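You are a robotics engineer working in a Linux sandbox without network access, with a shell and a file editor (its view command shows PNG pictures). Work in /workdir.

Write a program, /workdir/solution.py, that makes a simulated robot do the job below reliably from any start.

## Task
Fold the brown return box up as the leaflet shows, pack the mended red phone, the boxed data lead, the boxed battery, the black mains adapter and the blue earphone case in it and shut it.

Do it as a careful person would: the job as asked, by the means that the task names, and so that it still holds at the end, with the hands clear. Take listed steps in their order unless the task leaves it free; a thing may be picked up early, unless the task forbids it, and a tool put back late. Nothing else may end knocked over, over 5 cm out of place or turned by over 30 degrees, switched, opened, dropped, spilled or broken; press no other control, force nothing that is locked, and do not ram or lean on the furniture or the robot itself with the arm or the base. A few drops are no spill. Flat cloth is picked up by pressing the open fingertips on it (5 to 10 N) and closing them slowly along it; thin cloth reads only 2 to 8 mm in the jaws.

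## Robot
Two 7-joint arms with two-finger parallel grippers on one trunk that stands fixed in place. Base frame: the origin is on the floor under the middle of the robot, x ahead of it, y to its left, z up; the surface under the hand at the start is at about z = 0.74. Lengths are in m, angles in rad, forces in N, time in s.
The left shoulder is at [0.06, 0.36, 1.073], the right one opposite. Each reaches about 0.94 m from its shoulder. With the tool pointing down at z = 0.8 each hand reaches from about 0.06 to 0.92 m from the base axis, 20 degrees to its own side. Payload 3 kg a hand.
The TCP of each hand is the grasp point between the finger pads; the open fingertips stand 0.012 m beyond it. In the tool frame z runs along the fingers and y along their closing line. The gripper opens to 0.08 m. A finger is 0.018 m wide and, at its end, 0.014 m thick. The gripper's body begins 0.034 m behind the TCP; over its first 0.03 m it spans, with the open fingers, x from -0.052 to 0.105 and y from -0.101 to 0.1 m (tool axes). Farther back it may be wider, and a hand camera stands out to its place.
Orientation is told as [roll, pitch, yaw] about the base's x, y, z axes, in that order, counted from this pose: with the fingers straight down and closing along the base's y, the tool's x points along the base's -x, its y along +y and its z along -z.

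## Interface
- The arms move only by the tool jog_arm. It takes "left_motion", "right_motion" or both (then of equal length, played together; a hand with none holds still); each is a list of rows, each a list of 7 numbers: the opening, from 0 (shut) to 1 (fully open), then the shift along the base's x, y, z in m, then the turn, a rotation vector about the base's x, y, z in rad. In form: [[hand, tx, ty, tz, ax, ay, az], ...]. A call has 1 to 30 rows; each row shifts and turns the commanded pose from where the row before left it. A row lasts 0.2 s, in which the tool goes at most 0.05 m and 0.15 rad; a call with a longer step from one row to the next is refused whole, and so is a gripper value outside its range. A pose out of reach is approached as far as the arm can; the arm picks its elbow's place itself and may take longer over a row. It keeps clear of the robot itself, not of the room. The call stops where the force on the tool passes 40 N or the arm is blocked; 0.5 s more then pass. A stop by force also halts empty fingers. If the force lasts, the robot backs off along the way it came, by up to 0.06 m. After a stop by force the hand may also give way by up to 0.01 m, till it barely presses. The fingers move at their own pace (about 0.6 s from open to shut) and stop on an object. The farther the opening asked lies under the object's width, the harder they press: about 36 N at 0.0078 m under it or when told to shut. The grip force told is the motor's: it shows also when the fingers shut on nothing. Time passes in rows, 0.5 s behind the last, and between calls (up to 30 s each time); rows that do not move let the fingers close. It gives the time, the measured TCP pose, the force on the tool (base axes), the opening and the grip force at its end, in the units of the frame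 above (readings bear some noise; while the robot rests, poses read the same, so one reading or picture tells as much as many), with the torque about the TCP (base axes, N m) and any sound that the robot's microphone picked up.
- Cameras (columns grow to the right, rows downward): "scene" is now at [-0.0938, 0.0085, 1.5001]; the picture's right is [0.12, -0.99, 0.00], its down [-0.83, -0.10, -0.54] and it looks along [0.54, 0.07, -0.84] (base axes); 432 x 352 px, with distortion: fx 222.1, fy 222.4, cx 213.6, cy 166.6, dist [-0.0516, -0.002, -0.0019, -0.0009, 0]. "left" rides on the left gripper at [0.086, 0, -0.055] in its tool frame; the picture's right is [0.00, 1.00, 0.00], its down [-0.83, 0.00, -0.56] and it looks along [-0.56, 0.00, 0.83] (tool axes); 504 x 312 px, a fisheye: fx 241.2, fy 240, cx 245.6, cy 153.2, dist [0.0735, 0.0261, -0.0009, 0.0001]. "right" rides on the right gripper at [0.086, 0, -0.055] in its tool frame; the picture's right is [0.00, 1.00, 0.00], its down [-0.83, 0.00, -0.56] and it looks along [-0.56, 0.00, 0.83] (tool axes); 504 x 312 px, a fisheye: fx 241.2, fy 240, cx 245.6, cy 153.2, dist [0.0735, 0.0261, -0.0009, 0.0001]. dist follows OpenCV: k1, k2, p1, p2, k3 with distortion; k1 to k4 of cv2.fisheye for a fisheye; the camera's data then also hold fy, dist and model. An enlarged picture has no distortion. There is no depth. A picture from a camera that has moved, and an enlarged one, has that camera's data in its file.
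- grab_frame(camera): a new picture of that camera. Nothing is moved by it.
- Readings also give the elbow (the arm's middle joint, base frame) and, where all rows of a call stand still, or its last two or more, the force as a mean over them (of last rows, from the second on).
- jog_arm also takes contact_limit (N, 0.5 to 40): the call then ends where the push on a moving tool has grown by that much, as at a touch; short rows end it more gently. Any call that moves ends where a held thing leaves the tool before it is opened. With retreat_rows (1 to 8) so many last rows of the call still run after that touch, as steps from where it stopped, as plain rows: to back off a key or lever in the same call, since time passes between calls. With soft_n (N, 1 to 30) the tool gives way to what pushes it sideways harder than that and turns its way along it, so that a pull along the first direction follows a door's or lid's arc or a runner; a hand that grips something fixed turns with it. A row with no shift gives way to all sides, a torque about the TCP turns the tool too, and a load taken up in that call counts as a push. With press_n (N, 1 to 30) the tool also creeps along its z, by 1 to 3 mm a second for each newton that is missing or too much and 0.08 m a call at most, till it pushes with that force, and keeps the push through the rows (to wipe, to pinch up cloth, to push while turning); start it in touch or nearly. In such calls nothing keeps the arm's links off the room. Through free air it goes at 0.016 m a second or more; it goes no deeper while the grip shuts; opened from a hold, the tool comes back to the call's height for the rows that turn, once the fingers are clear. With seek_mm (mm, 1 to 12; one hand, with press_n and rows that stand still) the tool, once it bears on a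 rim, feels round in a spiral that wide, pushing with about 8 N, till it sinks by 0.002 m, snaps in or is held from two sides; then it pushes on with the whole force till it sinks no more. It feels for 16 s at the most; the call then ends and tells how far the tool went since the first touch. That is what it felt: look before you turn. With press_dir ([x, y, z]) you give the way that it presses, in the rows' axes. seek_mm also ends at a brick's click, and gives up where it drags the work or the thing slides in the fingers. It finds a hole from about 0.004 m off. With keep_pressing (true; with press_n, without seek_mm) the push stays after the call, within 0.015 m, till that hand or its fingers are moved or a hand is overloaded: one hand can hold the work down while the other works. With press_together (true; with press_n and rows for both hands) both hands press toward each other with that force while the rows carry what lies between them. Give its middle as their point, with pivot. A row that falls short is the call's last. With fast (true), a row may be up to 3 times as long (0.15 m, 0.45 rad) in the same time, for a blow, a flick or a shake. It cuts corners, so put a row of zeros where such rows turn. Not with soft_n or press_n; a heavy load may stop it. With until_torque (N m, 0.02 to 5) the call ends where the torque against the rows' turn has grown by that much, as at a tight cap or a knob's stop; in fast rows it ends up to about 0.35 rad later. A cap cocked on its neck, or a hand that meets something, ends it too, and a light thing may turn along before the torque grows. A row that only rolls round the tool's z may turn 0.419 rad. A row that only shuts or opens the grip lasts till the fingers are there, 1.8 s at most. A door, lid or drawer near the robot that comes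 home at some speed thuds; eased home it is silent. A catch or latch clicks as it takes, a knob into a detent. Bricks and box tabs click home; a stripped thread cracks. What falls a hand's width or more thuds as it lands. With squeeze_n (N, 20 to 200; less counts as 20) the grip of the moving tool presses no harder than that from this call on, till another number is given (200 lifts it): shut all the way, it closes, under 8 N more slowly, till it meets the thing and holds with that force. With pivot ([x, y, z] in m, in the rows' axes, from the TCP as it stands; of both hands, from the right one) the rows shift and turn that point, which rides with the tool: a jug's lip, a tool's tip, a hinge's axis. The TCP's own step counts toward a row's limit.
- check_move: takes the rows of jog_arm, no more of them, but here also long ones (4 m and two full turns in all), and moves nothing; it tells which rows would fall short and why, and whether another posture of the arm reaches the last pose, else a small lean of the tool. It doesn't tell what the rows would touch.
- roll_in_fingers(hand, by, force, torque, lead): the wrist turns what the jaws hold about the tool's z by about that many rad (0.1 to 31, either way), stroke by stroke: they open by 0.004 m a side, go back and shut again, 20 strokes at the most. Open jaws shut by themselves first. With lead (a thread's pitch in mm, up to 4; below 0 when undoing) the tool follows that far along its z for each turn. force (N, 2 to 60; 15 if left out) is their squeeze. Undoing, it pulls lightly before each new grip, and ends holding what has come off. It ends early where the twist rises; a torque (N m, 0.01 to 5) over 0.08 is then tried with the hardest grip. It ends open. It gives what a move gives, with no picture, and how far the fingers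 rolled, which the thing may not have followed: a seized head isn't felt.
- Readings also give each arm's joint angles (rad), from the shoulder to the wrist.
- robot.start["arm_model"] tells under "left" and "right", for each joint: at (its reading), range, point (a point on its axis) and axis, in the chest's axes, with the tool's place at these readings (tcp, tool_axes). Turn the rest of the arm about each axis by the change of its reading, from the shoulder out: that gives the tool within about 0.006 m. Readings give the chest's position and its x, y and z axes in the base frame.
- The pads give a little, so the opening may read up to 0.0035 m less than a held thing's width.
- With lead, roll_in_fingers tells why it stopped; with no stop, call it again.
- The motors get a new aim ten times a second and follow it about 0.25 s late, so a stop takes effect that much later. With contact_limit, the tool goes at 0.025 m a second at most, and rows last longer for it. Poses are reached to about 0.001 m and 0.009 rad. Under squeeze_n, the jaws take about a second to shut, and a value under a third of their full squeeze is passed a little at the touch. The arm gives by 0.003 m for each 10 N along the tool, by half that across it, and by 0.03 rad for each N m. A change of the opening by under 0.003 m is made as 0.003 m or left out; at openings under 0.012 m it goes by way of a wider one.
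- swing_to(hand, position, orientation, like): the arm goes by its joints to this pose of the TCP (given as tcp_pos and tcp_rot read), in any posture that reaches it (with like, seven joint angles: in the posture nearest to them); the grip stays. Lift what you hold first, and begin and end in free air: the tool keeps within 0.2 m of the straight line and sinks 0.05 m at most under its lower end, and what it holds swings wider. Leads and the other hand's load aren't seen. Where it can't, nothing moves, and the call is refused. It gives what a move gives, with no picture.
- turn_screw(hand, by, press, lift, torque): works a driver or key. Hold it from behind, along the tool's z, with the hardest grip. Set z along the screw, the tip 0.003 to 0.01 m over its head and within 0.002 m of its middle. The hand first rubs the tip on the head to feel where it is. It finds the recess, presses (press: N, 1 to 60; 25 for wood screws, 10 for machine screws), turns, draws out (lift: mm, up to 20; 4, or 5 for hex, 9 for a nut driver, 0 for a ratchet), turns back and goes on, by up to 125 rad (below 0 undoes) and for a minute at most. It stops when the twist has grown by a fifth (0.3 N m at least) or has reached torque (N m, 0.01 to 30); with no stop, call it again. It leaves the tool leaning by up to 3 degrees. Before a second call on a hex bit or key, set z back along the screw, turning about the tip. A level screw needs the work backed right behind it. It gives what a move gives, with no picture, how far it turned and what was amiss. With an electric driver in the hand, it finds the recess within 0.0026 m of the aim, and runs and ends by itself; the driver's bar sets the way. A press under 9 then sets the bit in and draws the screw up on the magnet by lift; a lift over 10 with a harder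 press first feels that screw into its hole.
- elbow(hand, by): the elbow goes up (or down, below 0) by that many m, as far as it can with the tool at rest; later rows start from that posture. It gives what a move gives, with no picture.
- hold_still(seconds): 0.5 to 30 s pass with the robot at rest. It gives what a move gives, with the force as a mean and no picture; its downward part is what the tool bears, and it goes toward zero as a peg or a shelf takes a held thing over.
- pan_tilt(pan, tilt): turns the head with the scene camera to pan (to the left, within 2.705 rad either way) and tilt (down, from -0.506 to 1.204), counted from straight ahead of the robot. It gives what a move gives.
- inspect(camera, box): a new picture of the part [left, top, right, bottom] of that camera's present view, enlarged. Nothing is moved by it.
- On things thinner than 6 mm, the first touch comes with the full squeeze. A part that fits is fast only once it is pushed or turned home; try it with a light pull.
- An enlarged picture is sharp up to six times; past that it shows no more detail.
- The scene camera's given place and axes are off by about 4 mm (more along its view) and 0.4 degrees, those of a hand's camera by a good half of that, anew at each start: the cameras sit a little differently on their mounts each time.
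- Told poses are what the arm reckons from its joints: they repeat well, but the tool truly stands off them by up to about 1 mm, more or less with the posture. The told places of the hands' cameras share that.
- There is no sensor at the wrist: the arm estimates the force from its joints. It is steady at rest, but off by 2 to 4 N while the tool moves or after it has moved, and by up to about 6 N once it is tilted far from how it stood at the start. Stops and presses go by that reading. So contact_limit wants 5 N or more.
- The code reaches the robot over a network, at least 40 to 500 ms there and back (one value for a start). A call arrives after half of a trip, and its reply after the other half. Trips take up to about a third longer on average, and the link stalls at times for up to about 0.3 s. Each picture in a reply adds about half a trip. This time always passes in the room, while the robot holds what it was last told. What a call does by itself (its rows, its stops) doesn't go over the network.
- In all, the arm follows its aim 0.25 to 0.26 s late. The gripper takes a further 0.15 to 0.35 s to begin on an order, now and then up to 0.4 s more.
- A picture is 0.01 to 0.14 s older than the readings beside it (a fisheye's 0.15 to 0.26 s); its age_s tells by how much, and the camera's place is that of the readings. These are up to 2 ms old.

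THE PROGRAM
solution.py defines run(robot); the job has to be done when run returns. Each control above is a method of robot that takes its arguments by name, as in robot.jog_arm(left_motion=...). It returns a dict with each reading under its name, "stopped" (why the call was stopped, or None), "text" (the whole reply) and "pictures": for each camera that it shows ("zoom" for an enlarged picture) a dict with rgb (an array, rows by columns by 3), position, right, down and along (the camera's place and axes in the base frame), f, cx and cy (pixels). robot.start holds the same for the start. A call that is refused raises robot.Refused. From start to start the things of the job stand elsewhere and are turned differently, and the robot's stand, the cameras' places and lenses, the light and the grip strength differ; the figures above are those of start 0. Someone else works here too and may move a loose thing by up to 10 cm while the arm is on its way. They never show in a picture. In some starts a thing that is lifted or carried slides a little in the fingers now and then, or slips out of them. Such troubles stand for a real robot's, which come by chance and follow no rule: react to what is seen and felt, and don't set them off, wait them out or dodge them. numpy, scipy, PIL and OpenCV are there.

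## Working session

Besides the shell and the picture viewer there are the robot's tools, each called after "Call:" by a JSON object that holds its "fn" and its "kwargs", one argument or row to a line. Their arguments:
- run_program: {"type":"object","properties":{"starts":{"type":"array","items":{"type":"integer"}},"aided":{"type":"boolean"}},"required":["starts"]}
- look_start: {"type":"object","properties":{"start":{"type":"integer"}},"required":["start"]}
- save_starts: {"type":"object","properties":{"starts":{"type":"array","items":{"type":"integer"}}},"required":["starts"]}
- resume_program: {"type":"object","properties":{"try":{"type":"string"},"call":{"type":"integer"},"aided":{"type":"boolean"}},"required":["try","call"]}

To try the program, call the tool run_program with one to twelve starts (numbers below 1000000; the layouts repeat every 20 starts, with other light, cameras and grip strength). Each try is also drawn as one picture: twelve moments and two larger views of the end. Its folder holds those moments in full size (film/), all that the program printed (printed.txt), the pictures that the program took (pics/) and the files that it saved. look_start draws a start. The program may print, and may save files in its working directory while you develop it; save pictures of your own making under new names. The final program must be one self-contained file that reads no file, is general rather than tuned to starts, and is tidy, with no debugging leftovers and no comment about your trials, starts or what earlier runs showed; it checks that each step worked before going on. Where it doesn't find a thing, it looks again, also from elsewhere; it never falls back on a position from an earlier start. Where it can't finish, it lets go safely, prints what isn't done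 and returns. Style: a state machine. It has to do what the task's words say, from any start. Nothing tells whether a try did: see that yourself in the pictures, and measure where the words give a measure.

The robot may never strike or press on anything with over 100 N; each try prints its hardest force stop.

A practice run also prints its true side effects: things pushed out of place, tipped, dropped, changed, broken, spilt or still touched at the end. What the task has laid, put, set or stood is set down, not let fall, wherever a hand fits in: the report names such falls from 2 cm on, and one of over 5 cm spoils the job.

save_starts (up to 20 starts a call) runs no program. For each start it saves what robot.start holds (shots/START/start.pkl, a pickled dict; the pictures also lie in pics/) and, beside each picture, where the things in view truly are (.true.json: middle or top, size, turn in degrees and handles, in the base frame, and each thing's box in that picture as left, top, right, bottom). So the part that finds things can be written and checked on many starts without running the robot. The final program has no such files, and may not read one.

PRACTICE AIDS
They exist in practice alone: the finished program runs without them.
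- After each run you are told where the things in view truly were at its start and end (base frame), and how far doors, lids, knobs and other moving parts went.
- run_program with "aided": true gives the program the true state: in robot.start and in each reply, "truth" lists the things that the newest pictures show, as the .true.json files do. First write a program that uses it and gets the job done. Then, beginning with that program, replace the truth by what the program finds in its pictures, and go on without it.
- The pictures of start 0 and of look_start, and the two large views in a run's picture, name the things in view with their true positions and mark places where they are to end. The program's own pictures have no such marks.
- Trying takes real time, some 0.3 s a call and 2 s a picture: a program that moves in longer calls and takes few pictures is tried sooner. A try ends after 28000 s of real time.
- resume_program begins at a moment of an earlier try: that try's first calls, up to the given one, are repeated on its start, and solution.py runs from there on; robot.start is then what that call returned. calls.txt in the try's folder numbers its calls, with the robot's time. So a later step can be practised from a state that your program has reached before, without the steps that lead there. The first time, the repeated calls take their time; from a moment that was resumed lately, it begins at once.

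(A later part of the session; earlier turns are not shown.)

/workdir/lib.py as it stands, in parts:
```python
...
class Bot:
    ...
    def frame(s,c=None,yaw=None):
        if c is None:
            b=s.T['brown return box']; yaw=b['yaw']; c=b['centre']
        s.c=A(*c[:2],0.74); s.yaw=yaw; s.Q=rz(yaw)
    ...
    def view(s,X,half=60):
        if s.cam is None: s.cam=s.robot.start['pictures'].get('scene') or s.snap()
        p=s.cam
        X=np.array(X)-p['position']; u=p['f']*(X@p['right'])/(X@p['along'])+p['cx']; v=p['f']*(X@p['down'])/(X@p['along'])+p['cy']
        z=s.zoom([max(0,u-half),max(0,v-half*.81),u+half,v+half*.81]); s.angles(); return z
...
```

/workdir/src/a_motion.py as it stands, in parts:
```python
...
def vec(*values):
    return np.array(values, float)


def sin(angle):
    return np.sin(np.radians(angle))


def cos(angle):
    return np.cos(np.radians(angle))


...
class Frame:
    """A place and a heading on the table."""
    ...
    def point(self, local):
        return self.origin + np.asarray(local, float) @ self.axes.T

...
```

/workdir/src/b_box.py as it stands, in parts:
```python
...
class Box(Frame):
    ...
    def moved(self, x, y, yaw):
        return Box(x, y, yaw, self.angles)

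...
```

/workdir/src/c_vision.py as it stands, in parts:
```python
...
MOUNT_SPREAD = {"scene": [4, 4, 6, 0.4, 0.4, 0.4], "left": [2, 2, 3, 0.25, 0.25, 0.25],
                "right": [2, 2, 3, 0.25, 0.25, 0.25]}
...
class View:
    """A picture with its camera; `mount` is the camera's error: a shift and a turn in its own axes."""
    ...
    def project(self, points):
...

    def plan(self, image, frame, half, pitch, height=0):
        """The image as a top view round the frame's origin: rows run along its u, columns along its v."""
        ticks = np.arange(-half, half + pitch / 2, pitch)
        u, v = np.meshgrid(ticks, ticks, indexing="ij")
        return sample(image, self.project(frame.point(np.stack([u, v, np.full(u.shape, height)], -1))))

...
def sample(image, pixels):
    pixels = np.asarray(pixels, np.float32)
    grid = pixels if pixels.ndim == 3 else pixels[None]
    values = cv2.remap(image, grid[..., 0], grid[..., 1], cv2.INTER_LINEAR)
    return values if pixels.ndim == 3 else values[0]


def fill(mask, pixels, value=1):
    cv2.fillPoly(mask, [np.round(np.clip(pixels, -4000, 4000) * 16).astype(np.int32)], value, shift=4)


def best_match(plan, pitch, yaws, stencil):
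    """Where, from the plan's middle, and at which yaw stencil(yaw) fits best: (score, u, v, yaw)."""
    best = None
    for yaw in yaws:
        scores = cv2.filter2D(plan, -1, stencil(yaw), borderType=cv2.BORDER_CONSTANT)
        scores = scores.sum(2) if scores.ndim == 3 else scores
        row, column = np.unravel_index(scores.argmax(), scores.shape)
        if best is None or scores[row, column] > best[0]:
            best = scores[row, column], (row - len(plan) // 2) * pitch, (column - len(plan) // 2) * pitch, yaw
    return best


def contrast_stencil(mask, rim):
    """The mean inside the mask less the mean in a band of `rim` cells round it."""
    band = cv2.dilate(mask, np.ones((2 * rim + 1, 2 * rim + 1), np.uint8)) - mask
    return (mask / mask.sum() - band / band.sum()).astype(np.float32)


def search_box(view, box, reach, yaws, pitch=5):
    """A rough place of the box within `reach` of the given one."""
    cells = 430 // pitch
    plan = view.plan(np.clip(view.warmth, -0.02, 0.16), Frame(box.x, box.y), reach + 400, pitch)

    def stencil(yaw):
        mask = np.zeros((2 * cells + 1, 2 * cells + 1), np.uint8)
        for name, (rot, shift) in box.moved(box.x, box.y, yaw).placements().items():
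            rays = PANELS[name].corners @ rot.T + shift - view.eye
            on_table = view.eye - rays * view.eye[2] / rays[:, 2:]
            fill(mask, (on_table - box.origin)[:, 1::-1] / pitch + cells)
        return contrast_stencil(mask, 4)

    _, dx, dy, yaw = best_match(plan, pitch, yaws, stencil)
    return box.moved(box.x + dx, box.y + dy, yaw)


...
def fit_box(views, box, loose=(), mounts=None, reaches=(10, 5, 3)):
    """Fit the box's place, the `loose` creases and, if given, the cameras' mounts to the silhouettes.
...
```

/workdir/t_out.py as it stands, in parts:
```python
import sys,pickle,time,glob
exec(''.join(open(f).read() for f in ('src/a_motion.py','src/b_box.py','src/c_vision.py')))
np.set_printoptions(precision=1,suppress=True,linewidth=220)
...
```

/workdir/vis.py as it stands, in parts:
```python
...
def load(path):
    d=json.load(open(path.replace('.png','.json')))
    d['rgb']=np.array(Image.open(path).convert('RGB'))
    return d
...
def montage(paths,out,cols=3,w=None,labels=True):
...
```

View /workdir/v/m.png

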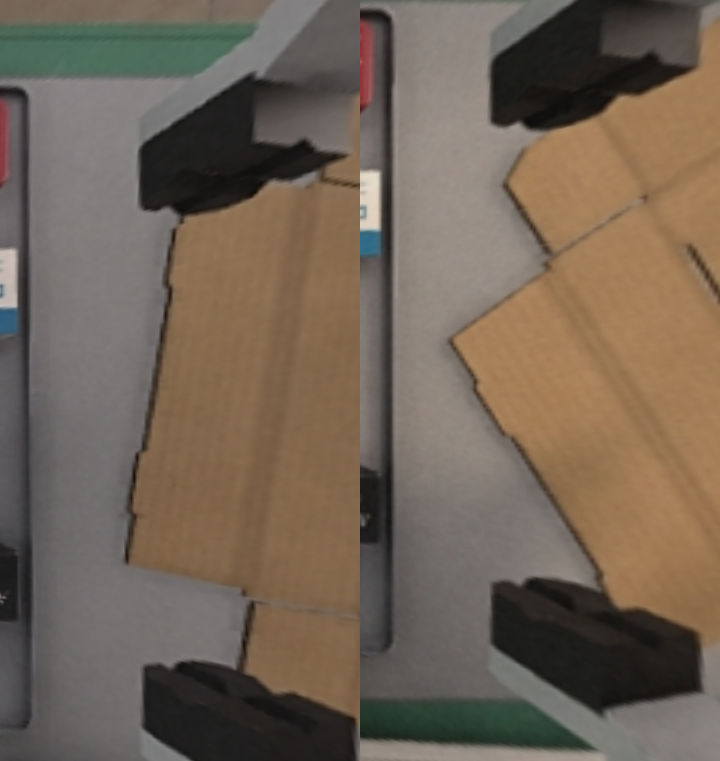

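```bash
cd /workdir && python3 - <<'E'
s=open('src/c_vision.py').read()
a=s.index('def best_match'); b=s.index('def contrast_stencil')
s=s[:a]+'''def best_match(plans, around, pitch, yaws, stencils, reach):
    """The frame within `reach` of `around` at which stencils(yaw), one for each plan, fit best, and its score."""
    middle = len(plans[0]) // 2
    span = min(middle, int(reach // pitch))
    window = slice(middle - span, middle + span + 1)
    best = None, -np.inf
    for yaw in yaws:
        scores = sum(cv2.filter2D(plan, -1, stencil, borderType=cv2.BORDER_CONSTANT)[window, window]
                     for plan, stencil in zip(plans, stencils(yaw)))
        if scores.max() > best[1]:
            row, column = np.unravel_index(scores.argmax(), scores.shape)
            best = Frame(around.x + (row - span) * pitch, around.y + (column - span) * pitch, yaw), scores.max()
    return best


def mean_stencil(mask):
    return (mask / mask.sum()).astype(np.float32)


def band_round(mask, cells):
    return cv2.dilate(mask, cv2.getStructuringElement(cv2.MORPH_ELLIPSE, (2 * cells + 1, 2 * cells + 1))) - mask


def ramp(values, low, high):
    return np.clip((values - low) / (high - low), 0, 1).astype(np.float32)


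'''+s[s.index('def search_box'):]
s=s.replace("plan = view.plan(np.clip(view.warmth, -0.02, 0.16), Frame(box.x, box.y), reach + 400, pitch)","plan = view.plan(ramp(view.warmth, -0.02, 0.16), box, reach + 400, pitch)")
s=s.replace("    def stencil(yaw):\n        mask = np.zeros((2 * cells","    def stencils(yaw):\n        mask = np.zeros((2 * cells")
s=s.replace('''        return contrast_stencil(mask, 4)

    _, dx, dy, yaw = best_match(plan, pitch, yaws, stencil)
    return box.moved(box.x + dx, box.y + dy, yaw)''','''        return [mean_stencil(mask) - mean_stencil(band_round(mask, 4))]

    place, _ = best_match([plan], box, pitch, yaws, stencils, reach)
    return box.moved(place.x, place.y, place.yaw)''')
s=s.replace('''    def plan(self, image, frame, half, pitch, height=0):
        """The image as a top view round the frame's origin: rows run along its u, columns along its v."""
        ticks = np.arange(-half, half + pitch / 2, pitch)
        u, v = np.meshgrid(ticks, ticks, indexing="ij")
        return sample(image, self.project(frame.point(np.stack([u, v, np.full(u.shape, height)], -1))))''','''    def plan(self, image, around, half, pitch, height=0):
        """The image as a top view round a place: the rows count along x, the columns along y."""
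        ticks = np.arange(-(half // pitch), half // pitch + 1) * pitch
        x, y = np.meshgrid(around.x + ticks, around.y + ticks, indexing="ij")
        return sample(image, self.project(np.stack([x, y, np.full(x.shape, height)], -1)))''')
open('src/c_vision.py','w').write(s)
E
cat > src/d_bench.py <<'E'


# ---------------------------------------------------------------- the bench and the goods

LEAFLET_WIDTH = 420
TRAY_LENGTH, TRAY_WIDTH, TRAY_FLOOR, TRAY_RIM = 340, 140, 4.0, 9.0


class Good:
    """One of the things to pack: its size, the coloured patches of its top and its place in the box."""

    def __init__(self, size, patches, berth, is_round=False):
        self.length, self.width, self.height = size
        self.patches, self.berth, self.is_round = patches, berth, is_round


GOODS = {
    "red phone": Good((102, 43, 16), [("red", (-51, 8, -21.5, 21.5))], (-44, -34)),
    "data lead": Good((72, 42, 17), [("blue", (-36, 36, 8, 21)), ("white", (-36, 36, -21, 8))], (54, -34)),
    "battery": Good((66, 46, 16), [("yellow", (-33, 33, -23, 9)), ("black", (-33, 33, 9, 23))], (-64, 38)),
    "mains adapter": Good((44, 36, 20), [("black", (-22, 22, -18, 18))], (11, 38)),
    "earphone case": Good((48, 48, 18), [("blue", (-24, 24, -24, 24))], (75, 40), is_round=True),
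}


def rectangle(cells, pitch, yaw, u0, u1, v0, v1, is_round=False, shift=(0, 0)):
    """A mask of a rectangle, or of the circle in it, turned by yaw round the mask's middle."""
    mask = np.zeros((2 * cells + 1, 2 * cells + 1), np.uint8)
    corners = [(u0, v0, 0), (u1, v0, 0), (u1, v1, 0), (u0, v1, 0)]
    if is_round:
        corners = [(u1 * cos(angle), v1 * sin(angle), 0) for angle in range(0, 360, 15)]
    fill(mask, Frame(*shift, yaw).point(corners)[:, 1::-1] / pitch + cells)
    return mask


def greenness(view):
    return ramp((view.rgb[..., 1] - view.rgb[..., 0]) / view.light, 0.05, 0.12)


def find_leaflet(view, around, pitch=3):
    """The x of the nearest corner of the leaflet's foot, or None."""
    plan = view.plan(np.log(view.rgb.min(2) + 10), around, 450, pitch)
    plan = cv2.morphologyEx(plan, cv2.MORPH_CLOSE, np.ones((1, 130 // pitch), np.uint8))
    half, cells = LEAFLET_WIDTH / 2, 250 // pitch
    parts = [(1.0, (2, 14, -half, half)), (0.6, (14, 80, -half, half)), (-1.0, (-14, -2, -half, half)),
             (-0.3, (2, 40, half + 25, half + 45)), (-0.3, (2, 40, -half - 45, -half - 25))]

    def stencils(yaw):
        return [sum(weight * mean_stencil(rectangle(cells, pitch, yaw, *span)) for weight, span in parts)]

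    foot, score = best_match([plan - plan.mean()], around, pitch, np.arange(-30, 31, 1.5), stencils, 280)
    return foot.x - half * abs(sin(foot.yaw)) if score > 0.5 else None


def find_table_edge(view, around, pitch=4):
    """The x at which the green table top begins."""
    share = view.plan(greenness(view), around, 480, pitch).mean(1)
    return around.x - 480 + pitch * np.argmax(share > 0.3 * share.max())


def find_tray(view, around, pitch=2):
    """The tray's frame, found by the lines of its rim, or None."""
    shade = cv2.GaussianBlur(view.plan(np.log(view.light), around, 300, pitch, TRAY_RIM / 2), (0, 0), 0.8)
    plans = [ramp(np.abs(cv2.Sobel(shade, cv2.CV_32F, *order)), 0, 0.6) for order in ((1, 0), (0, 1))]
    plans.append(view.plan(greenness(view), around, 300, pitch))
    a, b = TRAY_LENGTH / 2, TRAY_WIDTH / 2

    def stencils(yaw):
        def part(*span):
            return mean_stencil(rectangle(200 // pitch, pitch, yaw, *span))
        return [part(-a, a, b - 3, b + 1) + part(-a, a, -b - 1, -b + 3),
                (part(a - 3, a + 1, -b, b) + part(-a - 1, -a + 3, -b, b)) / 2, -3 * part(-a, a, -b, b)]

    tray, score = best_match(plans, around, pitch, range(-20, 21, 2), stencils, 80)
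    return tray if score > 1 else None


def colour_plans(view, around, half, pitch, height):
    """Top views that tell, from 0 to 1, how far each place has each colour."""
    usable = np.ones(view.light.shape, np.float32)
    if view.camera != "scene":
        usable[int(0.68 * len(usable)):] = 0      # the fingers are there
    usable = view.plan(usable, around, half, pitch, height) > 0.99
    rgb = view.plan(view.rgb, around, half, pitch, height)
    red, green, blue = np.moveaxis(rgb, -1, 0)
    light = rgb.sum(2) + 15
    grey = np.where(usable, light, np.median(light[usable]) if usable.any() else 15) / 3.1
    shade = grey / cv2.medianBlur(grey.astype(np.uint8), 2 * int(60 / pitch) + 1)
    plain = ramp(np.ptp(rgb, axis=2) / light, 0.16, 0.09)
    plans = {"red": ramp((red - green) / light, 0.16, 0.3) * ramp((green - blue) / light, 0.12, 0.05),
             "yellow": ramp((green - blue) / light, 0.16, 0.26) * ramp((red - green) / light, 0.25, 0.18),
             "blue": ramp((blue - red) / light, 0.15, 0.3) * ramp((blue - green) / light, 0, 0.04),
             "white": ramp(shade, 1.1, 1.45) * plain,
             "black": ramp(shade, 0.75, 0.5) * plain}
    plans["bold"] = np.maximum.reduce([plans["red"], plans["yellow"], plans["blue"]])
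    return {name: plan * usable for name, plan in plans.items()}


def find_good(view, good, around, reach):
    """The frame of a good within `reach` of a place, with u along its length, or None."""
    colours = [colour for colour, _ in good.patches]
    whole = (-good.length / 2, good.length / 2, -good.width / 2, good.width / 2, good.is_round)
    yaws = [0] if good.is_round else range(0, 360, 10)
    for pitch in (3, 1):
        cells = int((good.length / 2 + 40) / pitch)
        foot = (view.eye[:2] - around.origin[:2]) * good.height / view.eye[2]

        def stencils(yaw):
            outline = np.maximum.reduce([rectangle(cells, pitch, yaw, *whole, shift=foot * k) for k in (0, 0.5, 1)])
            band = mean_stencil(band_round(outline, 7 // pitch))
            patches = [mean_stencil(rectangle(cells, pitch, yaw, *span, good.is_round)) for _, span in good.patches]
            return [(patch - band) / len(patches) for patch in patches] + [-band]

        plans = colour_plans(view, around, reach + cells * pitch, pitch, TRAY_FLOOR + good.height)
        around, score = best_match([plans[colour] for colour in colours + ["bold"]], around, pitch, yaws, stencils, reach)
        yaws, reach = [0] if good.is_round else around.yaw + np.arange(-8, 9), 14
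    around.score = score
    return around if score > 0.45 else None
E
cat > t_goods.py <<'E'
import glob,pickle,sys,time
exec(''.join(open(f).read() for f in sorted(glob.glob('src/[a-d]_*.py'))))
from vis import montage
ims=[]
TN={'red phone':'mended red phone','data lead':'boxed data lead','battery':'boxed battery','mains adapter':'black mains adapter','earphone case':'blue earphone case'}
for d in sys.argv[1:]:
    L=pickle.load(open(d+'/log.pkl','rb')); T={t['name']:t for l in L for t in l[3]}
    mounts={c:np.zeros(6) for c in MOUNT_SPREAD}
    V=lambda tag,i=0:[View('scene' if k=='zoom' else k,p,mounts['scene' if k=='zoom' else k]) for t,k,p,_ in L if t==tag][i]
    b=search_box(V('bench'),Box(520,180,0),250,range(-60,61,3))
    views=[V(t) for t in ('blank','left180','left0','right180','right0')]
    b,q=fit_box(views[:1],b); b,q=fit_box(views,b,mounts=mounts,reaches=(10,5,3,3)); print(b.x,b.y,b.yaw,q)
    v=V('bench'); print(find_leaflet(v,Frame(b.x+200,b.y)),find_table_edge(v,Frame(b.x,0)))
    G={}
    for n,g in GOODS.items():
        t0=time.time(); G[n]=f=find_good(v,g,Frame(b.x,b.y-330),280); t1=time.time()-t0
        h=find_good(V('tray',1),g,f,120) if f else None
        s=lambda f:f and (vec(f.x,f.y)-np.array(T[TN[n]]['centre'][:2])*1000).round(1).tolist()+[f.yaw,round(float(f.score),2)]
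        print(n,s(f),s(h),round(t1,1))
    t=find_tray(v,Frame(*np.mean([f.origin[:2] for f in G.values() if f],0))); print(t and (t.x,t.y,t.yaw),T['grey goods tray']['centre'])
    v=V('tray',1)
    ims.append(v.plan(v.rgb,Frame(t.x,t.y),190,0.5,22).astype(np.uint8)[:,200:560])
montage(ims,'v/m.png',2)
E
python3 t_goods.py runs/050_start2 runs/050_start7
```

```text
521.3953449254229 263.6828629030713 -9.321407492059205 0.9555403556771546
703.0433454538936 301.39534492542293
red phone [-1.6, -0.3, np.int64(269), 0.93] [-2.6, -1.3, np.int64(266), 0.72] 0.3
data lead [0.4, -0.3, np.int64(270), 0.61] [-1.6, -0.3, np.int64(270), 0.67] 0.4
battery None None 0.7
mains adapter [-2.6, 8.7, np.int64(90), 0.77] [-2.6, 2.7, np.int64(90), 0.73] 0.4
earphone case [-0.6, -0.3, 0, 0.81] [-1.6, -0.3, 0, 0.88] 0.0
(np.float64(508.14534492542293), np.float64(-94.06713709692872), 0) [0.508, -0.093, 0.744]
582.8396137162563 200.5249224255595 32.76292099748089 0.9074475777295734
831.342454571603 402.8396137162563
red phone [-1.2, -1.5, np.int64(269), 0.95] [-4.2, -0.5, np.int64(270), 0.68] 0.3
data lead [0.8, -1.5, np.int64(270), 0.55] [-1.2, 0.5, np.int64(270), 0.61] 0.4
battery [3.8, -1.5, np.int64(273), 0.49] [0.8, -0.5, np.int64(271), 0.6] 0.6
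mains adapter [-15.2, 8.5, np.int64(89), 0.81] [-1.2, 12.5, np.int64(89), 0.69] 0.4
earphone case [1.8, -1.5, 0, 0.71] [-1.2, -0.5, 0, 0.8] 0.0
(np.float64(606.8396137162563), np.float64(-147.6750775744405), 0) [0.608, -0.143, 0.744]
```

View /workdir/v/m.png

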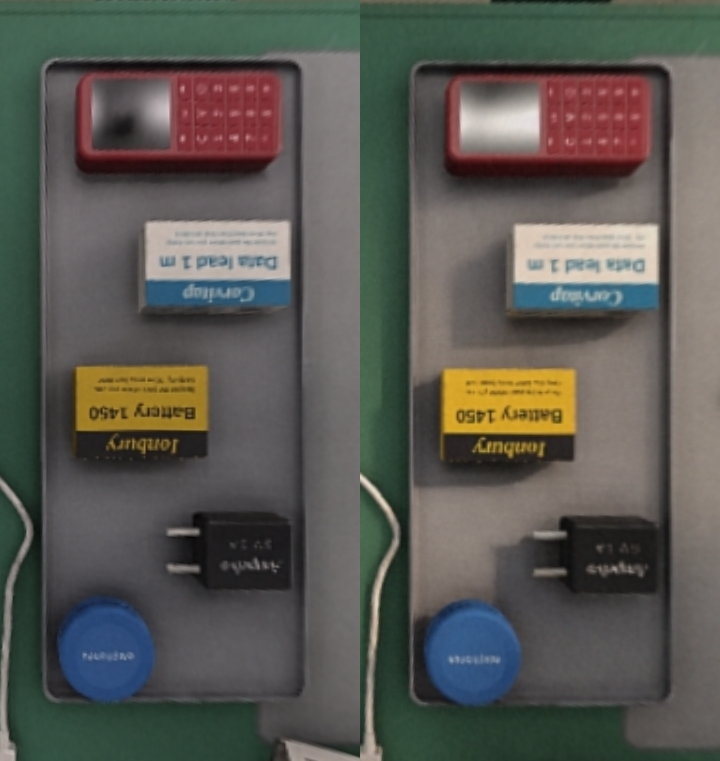

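```bash
cd /workdir; ls; ls src runs | head -100; cat src/a_motion.py
```

```text
kin.py
last.sh
lib.py
mk.sh
mont.py
pics
runs
shots
solution.py
src
start0
t_bench.py
t_cal.py
t_goods.py
t_out.py
v
vis.py
runs:
002_start0
003_start0
004_start0
005_start0
006_start0
007_start0
008_start0
009_start0
010_start0
011_start0
012_start0
013_start0
014_start0
015_start0
016_start0
017_start0
018_start0
019_start0
020_start0
021_start0
022_start0
023_start0
024_start0
025_start0
026_start0
027_start0
028_start0
029_start0
030_start0
031_start0
032_start0
033_start0
034_start0
035_start0
036_start0
037_start0
038_start0
039_start0
040_start0
041_start0
042_start0
043_start0
044_start0
045_start0
046_start0
047_start0
048_start0
049_start0
050_start2
050_start7

src:
a_motion.py
b_box.py
c_vision.py
d_bench.py
"""Fold the return box, pack the five goods in it and shut it.

Lengths are in mm, angles in degrees, and heights count from the table top.
The box frame has its origin in the middle of the box's base: v runs towards
the lid, u across it and away from the robot.
"""
import cv2
import numpy as np
from scipy.optimize import least_squares
from scipy.spatial.transform import Rotation

HANDS = ("left", "right")
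TABLE_Z = 740.0
FINGERS_DOWN = np.diag([-1.0, 1.0, -1.0])
UP = np.array([0.0, 0.0, 1.0])
TIP = 12.2            # from the TCP to the fingertips
FINGER = 12.5         # thickness of a fingertip
BODY_END = 101.0      # half length of the gripper's body
BODY_FOOT = 35.3      # from the TCP up to the gripper's body
PARK = {"left": ((420, 560, 270), 135), "right": ((450, -440, 270), 225)}
PARK_POSTURE = {"left": [-0.5, -0.35, 0.0, 2.6, 0.0, 0.9, -1.3],
                "right": [-0.2, -0.35, 0.0, 2.6, 0.0, 0.9, -1.0]}
MID_AZIMUTH = {"left": 115, "right": 245}


class Setback(Exception):
    """A step did not go as planned."""


def vec(*values):
    return np.array(values, float)


def sin(angle):
    return np.sin(np.radians(angle))


def cos(angle):
    return np.cos(np.radians(angle))


def spin(axis, angle):
    return Rotation.from_euler(axis, angle, degrees=True).as_matrix()


def wrap(angle, middle=0.0):
    return (angle - middle + 180) % 360 - 180 + middle


class Frame:
    """A place and a heading on the table."""

    def __init__(self, x=0.0, y=0.0, yaw=0.0):
        self.x, self.y, self.yaw = x, y, yaw
        self.origin = vec(x, y, 0)
        self.axes = spin("z", yaw)

    def point(self, local):
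        return self.origin + np.asarray(local, float) @ self.axes.T

    def local(self, point):
        return (point - self.origin) @ self.axes

    def tool(self, azimuth, lean=0, roll=0):
        """Fingers down, with the camera's side towards `azimuth`.

        `lean` tips the wrist away from that side, `roll` tips it along the closing line.
        """
        return self.axes @ spin("z", azimuth - 180) @ spin("x", -roll) @ spin("y", lean) @ FINGERS_DOWN

    def at(self, local, rot=None, gap=None):
        """A waypoint; the tool's orientation and the jaws' gap stay as they are unless given."""
        return self.point(local), rot, gap


BASE = Frame()


class Arms:
    """Both arms, moved through waypoints."""

    def __init__(self, robot):
        self.robot = robot
        self.reading = robot.start
        self.aim = {}
        self.gap = {hand: self.width(hand) for hand in HANDS}
        self.resync(*HANDS)

    def pos(self, hand):
        return np.array(self.reading[hand + "_tcp_pos"]) * 1000 - UP * TABLE_Z

    def rot(self, hand):
        return Rotation.from_euler("xyz", self.reading[hand + "_tcp_rot"]).as_matrix() @ FINGERS_DOWN

    def force(self, hand):
        return np.array(self.reading[hand + "_force"])

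    def width(self, hand):
        return self.reading[hand + "_width"] * 1000

    def resync(self, *hands):
        for hand in hands:
            self.aim[hand] = self.pos(hand), self.rot(hand)

    def wait(self, seconds=0.5):
        self.reading = self.robot.hold_still(seconds=seconds)

    def _rows(self, paths, step, turn):
        """Cut the paths into rows of jog_arm, with both hands in step."""
        aim = {hand: self.aim[hand] for hand in paths}
        rows = {hand: [] for hand in paths}
        for k in range(max(map(len, paths.values()))):
            legs, count = {}, 1
            for hand, path in paths.items():
                pos, rot, gap = path[min(k, len(path) - 1)]
                pos = aim[hand][0] if pos is None else pos
                rot = aim[hand][1] if rot is None else rot
                self.gap[hand] = self.gap[hand] if gap is None else gap
                shift = pos - aim[hand][0]
                twist = Rotation.from_matrix(rot @ aim[hand][1].T).as_rotvec()
                count = max(count, np.linalg.norm(shift) / step, np.degrees(np.linalg.norm(twist)) / turn)
                legs[hand] = np.r_[shift / 1000, twist]
                aim[hand] = pos, rot
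            count = int(np.ceil(count))
            for hand in paths:
                opening = float(np.clip(self.gap[hand] / 80, 0, 1))
                rows[hand] += [[opening, *(legs[hand] / count).tolist()]] * count
        return rows

    def move(self, step=40, turn=7.5, squeeze=None, **paths):
        """Play the paths given as left= and right=; raises Setback if a hand doesn't get through."""
        rows = self._rows(paths, step, turn)
        options = {} if squeeze is None else {"squeeze_n": squeeze}
        for first in range(0, len(next(iter(rows.values()))), 30):
            part = {hand: rows[hand][first:first + 30] for hand in rows}
            self.reading = self.robot.jog_arm(**{hand + "_motion": part[hand] for hand in part}, **options)
            for hand in part:
                pos, rot = self.aim[hand]
                for row in np.array(part[hand]):
                    pos, rot = pos + row[1:4] * 1000, Rotation.from_rotvec(row[4:]).as_matrix() @ rot
                self.aim[hand] = pos, rot
            why = self.reading["stopped"]
            if not why and any(np.linalg.norm(self.pos(hand) - self.aim[hand][0]) > 12 for hand in part):
                why = "a hand fell short of its aim"
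            if why:
                self.resync(*part)
                raise Setback(why)

    def go(self, hand, *path, **options):
        self.move(**{hand: path}, **options)

    def jaws(self, hand, gap, squeeze=None):
        """Set the jaws' gap, wait for the fingers and tell the width that they reached."""
        self.go(hand, (None, None, gap), squeeze=squeeze)
        self.wait(0.6)
        return self.width(hand)

    def _route(self, hand, goal, height):
        """Up, across and down to the goal, turning the wrist the way that its joint allows."""
        pos, rot = self.aim[hand]
        azimuths = [wrap(np.degrees(np.arctan2(r[1, 0], r[0, 0])), MID_AZIMUTH[hand]) for r in (rot, goal[1])]
        start, end = vec(*pos[:2], max(pos[2], height)), vec(*goal[0][:2], max(goal[0][2], height))
        return [(start, None, None), ((start + end) / 2, BASE.tool(np.mean(azimuths)), None),
                (end, goal[1], goal[2]), goal]

    def travel(self, height=150, **goals):
        self.move(step=45, **{hand: self._route(hand, goal, height) for hand, goal in goals.items()})

    def swing(self, hand, goal, posture):
        """Go to the goal by the joints, into the posture nearest to the given one."""
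        pos, rot, _ = goal
        try:
            self.reading = self.robot.swing_to(
                hand=hand, position=((pos + UP * TABLE_Z) / 1000).tolist(), like=list(posture),
                orientation=Rotation.from_matrix(rot @ FINGERS_DOWN).as_euler("xyz").tolist())
        except self.robot.Refused as refusal:
            raise Setback(str(refusal))
        self.resync(hand)
        self.go(hand, goal)

    def park(self, *hands, height=150):
        """Take the hands out of the scene camera's view, with the elbows up."""
        goals = {hand: BASE.at(PARK[hand][0], BASE.tool(PARK[hand][1])) for hand in hands or HANDS}
        self.travel(height, **goals)
        for hand, goal in goals.items():
            if abs(self.reading[hand + "_joint angles"][2]) > 0.5:
                self.swing(hand, goal, PARK_POSTURE[hand])
```

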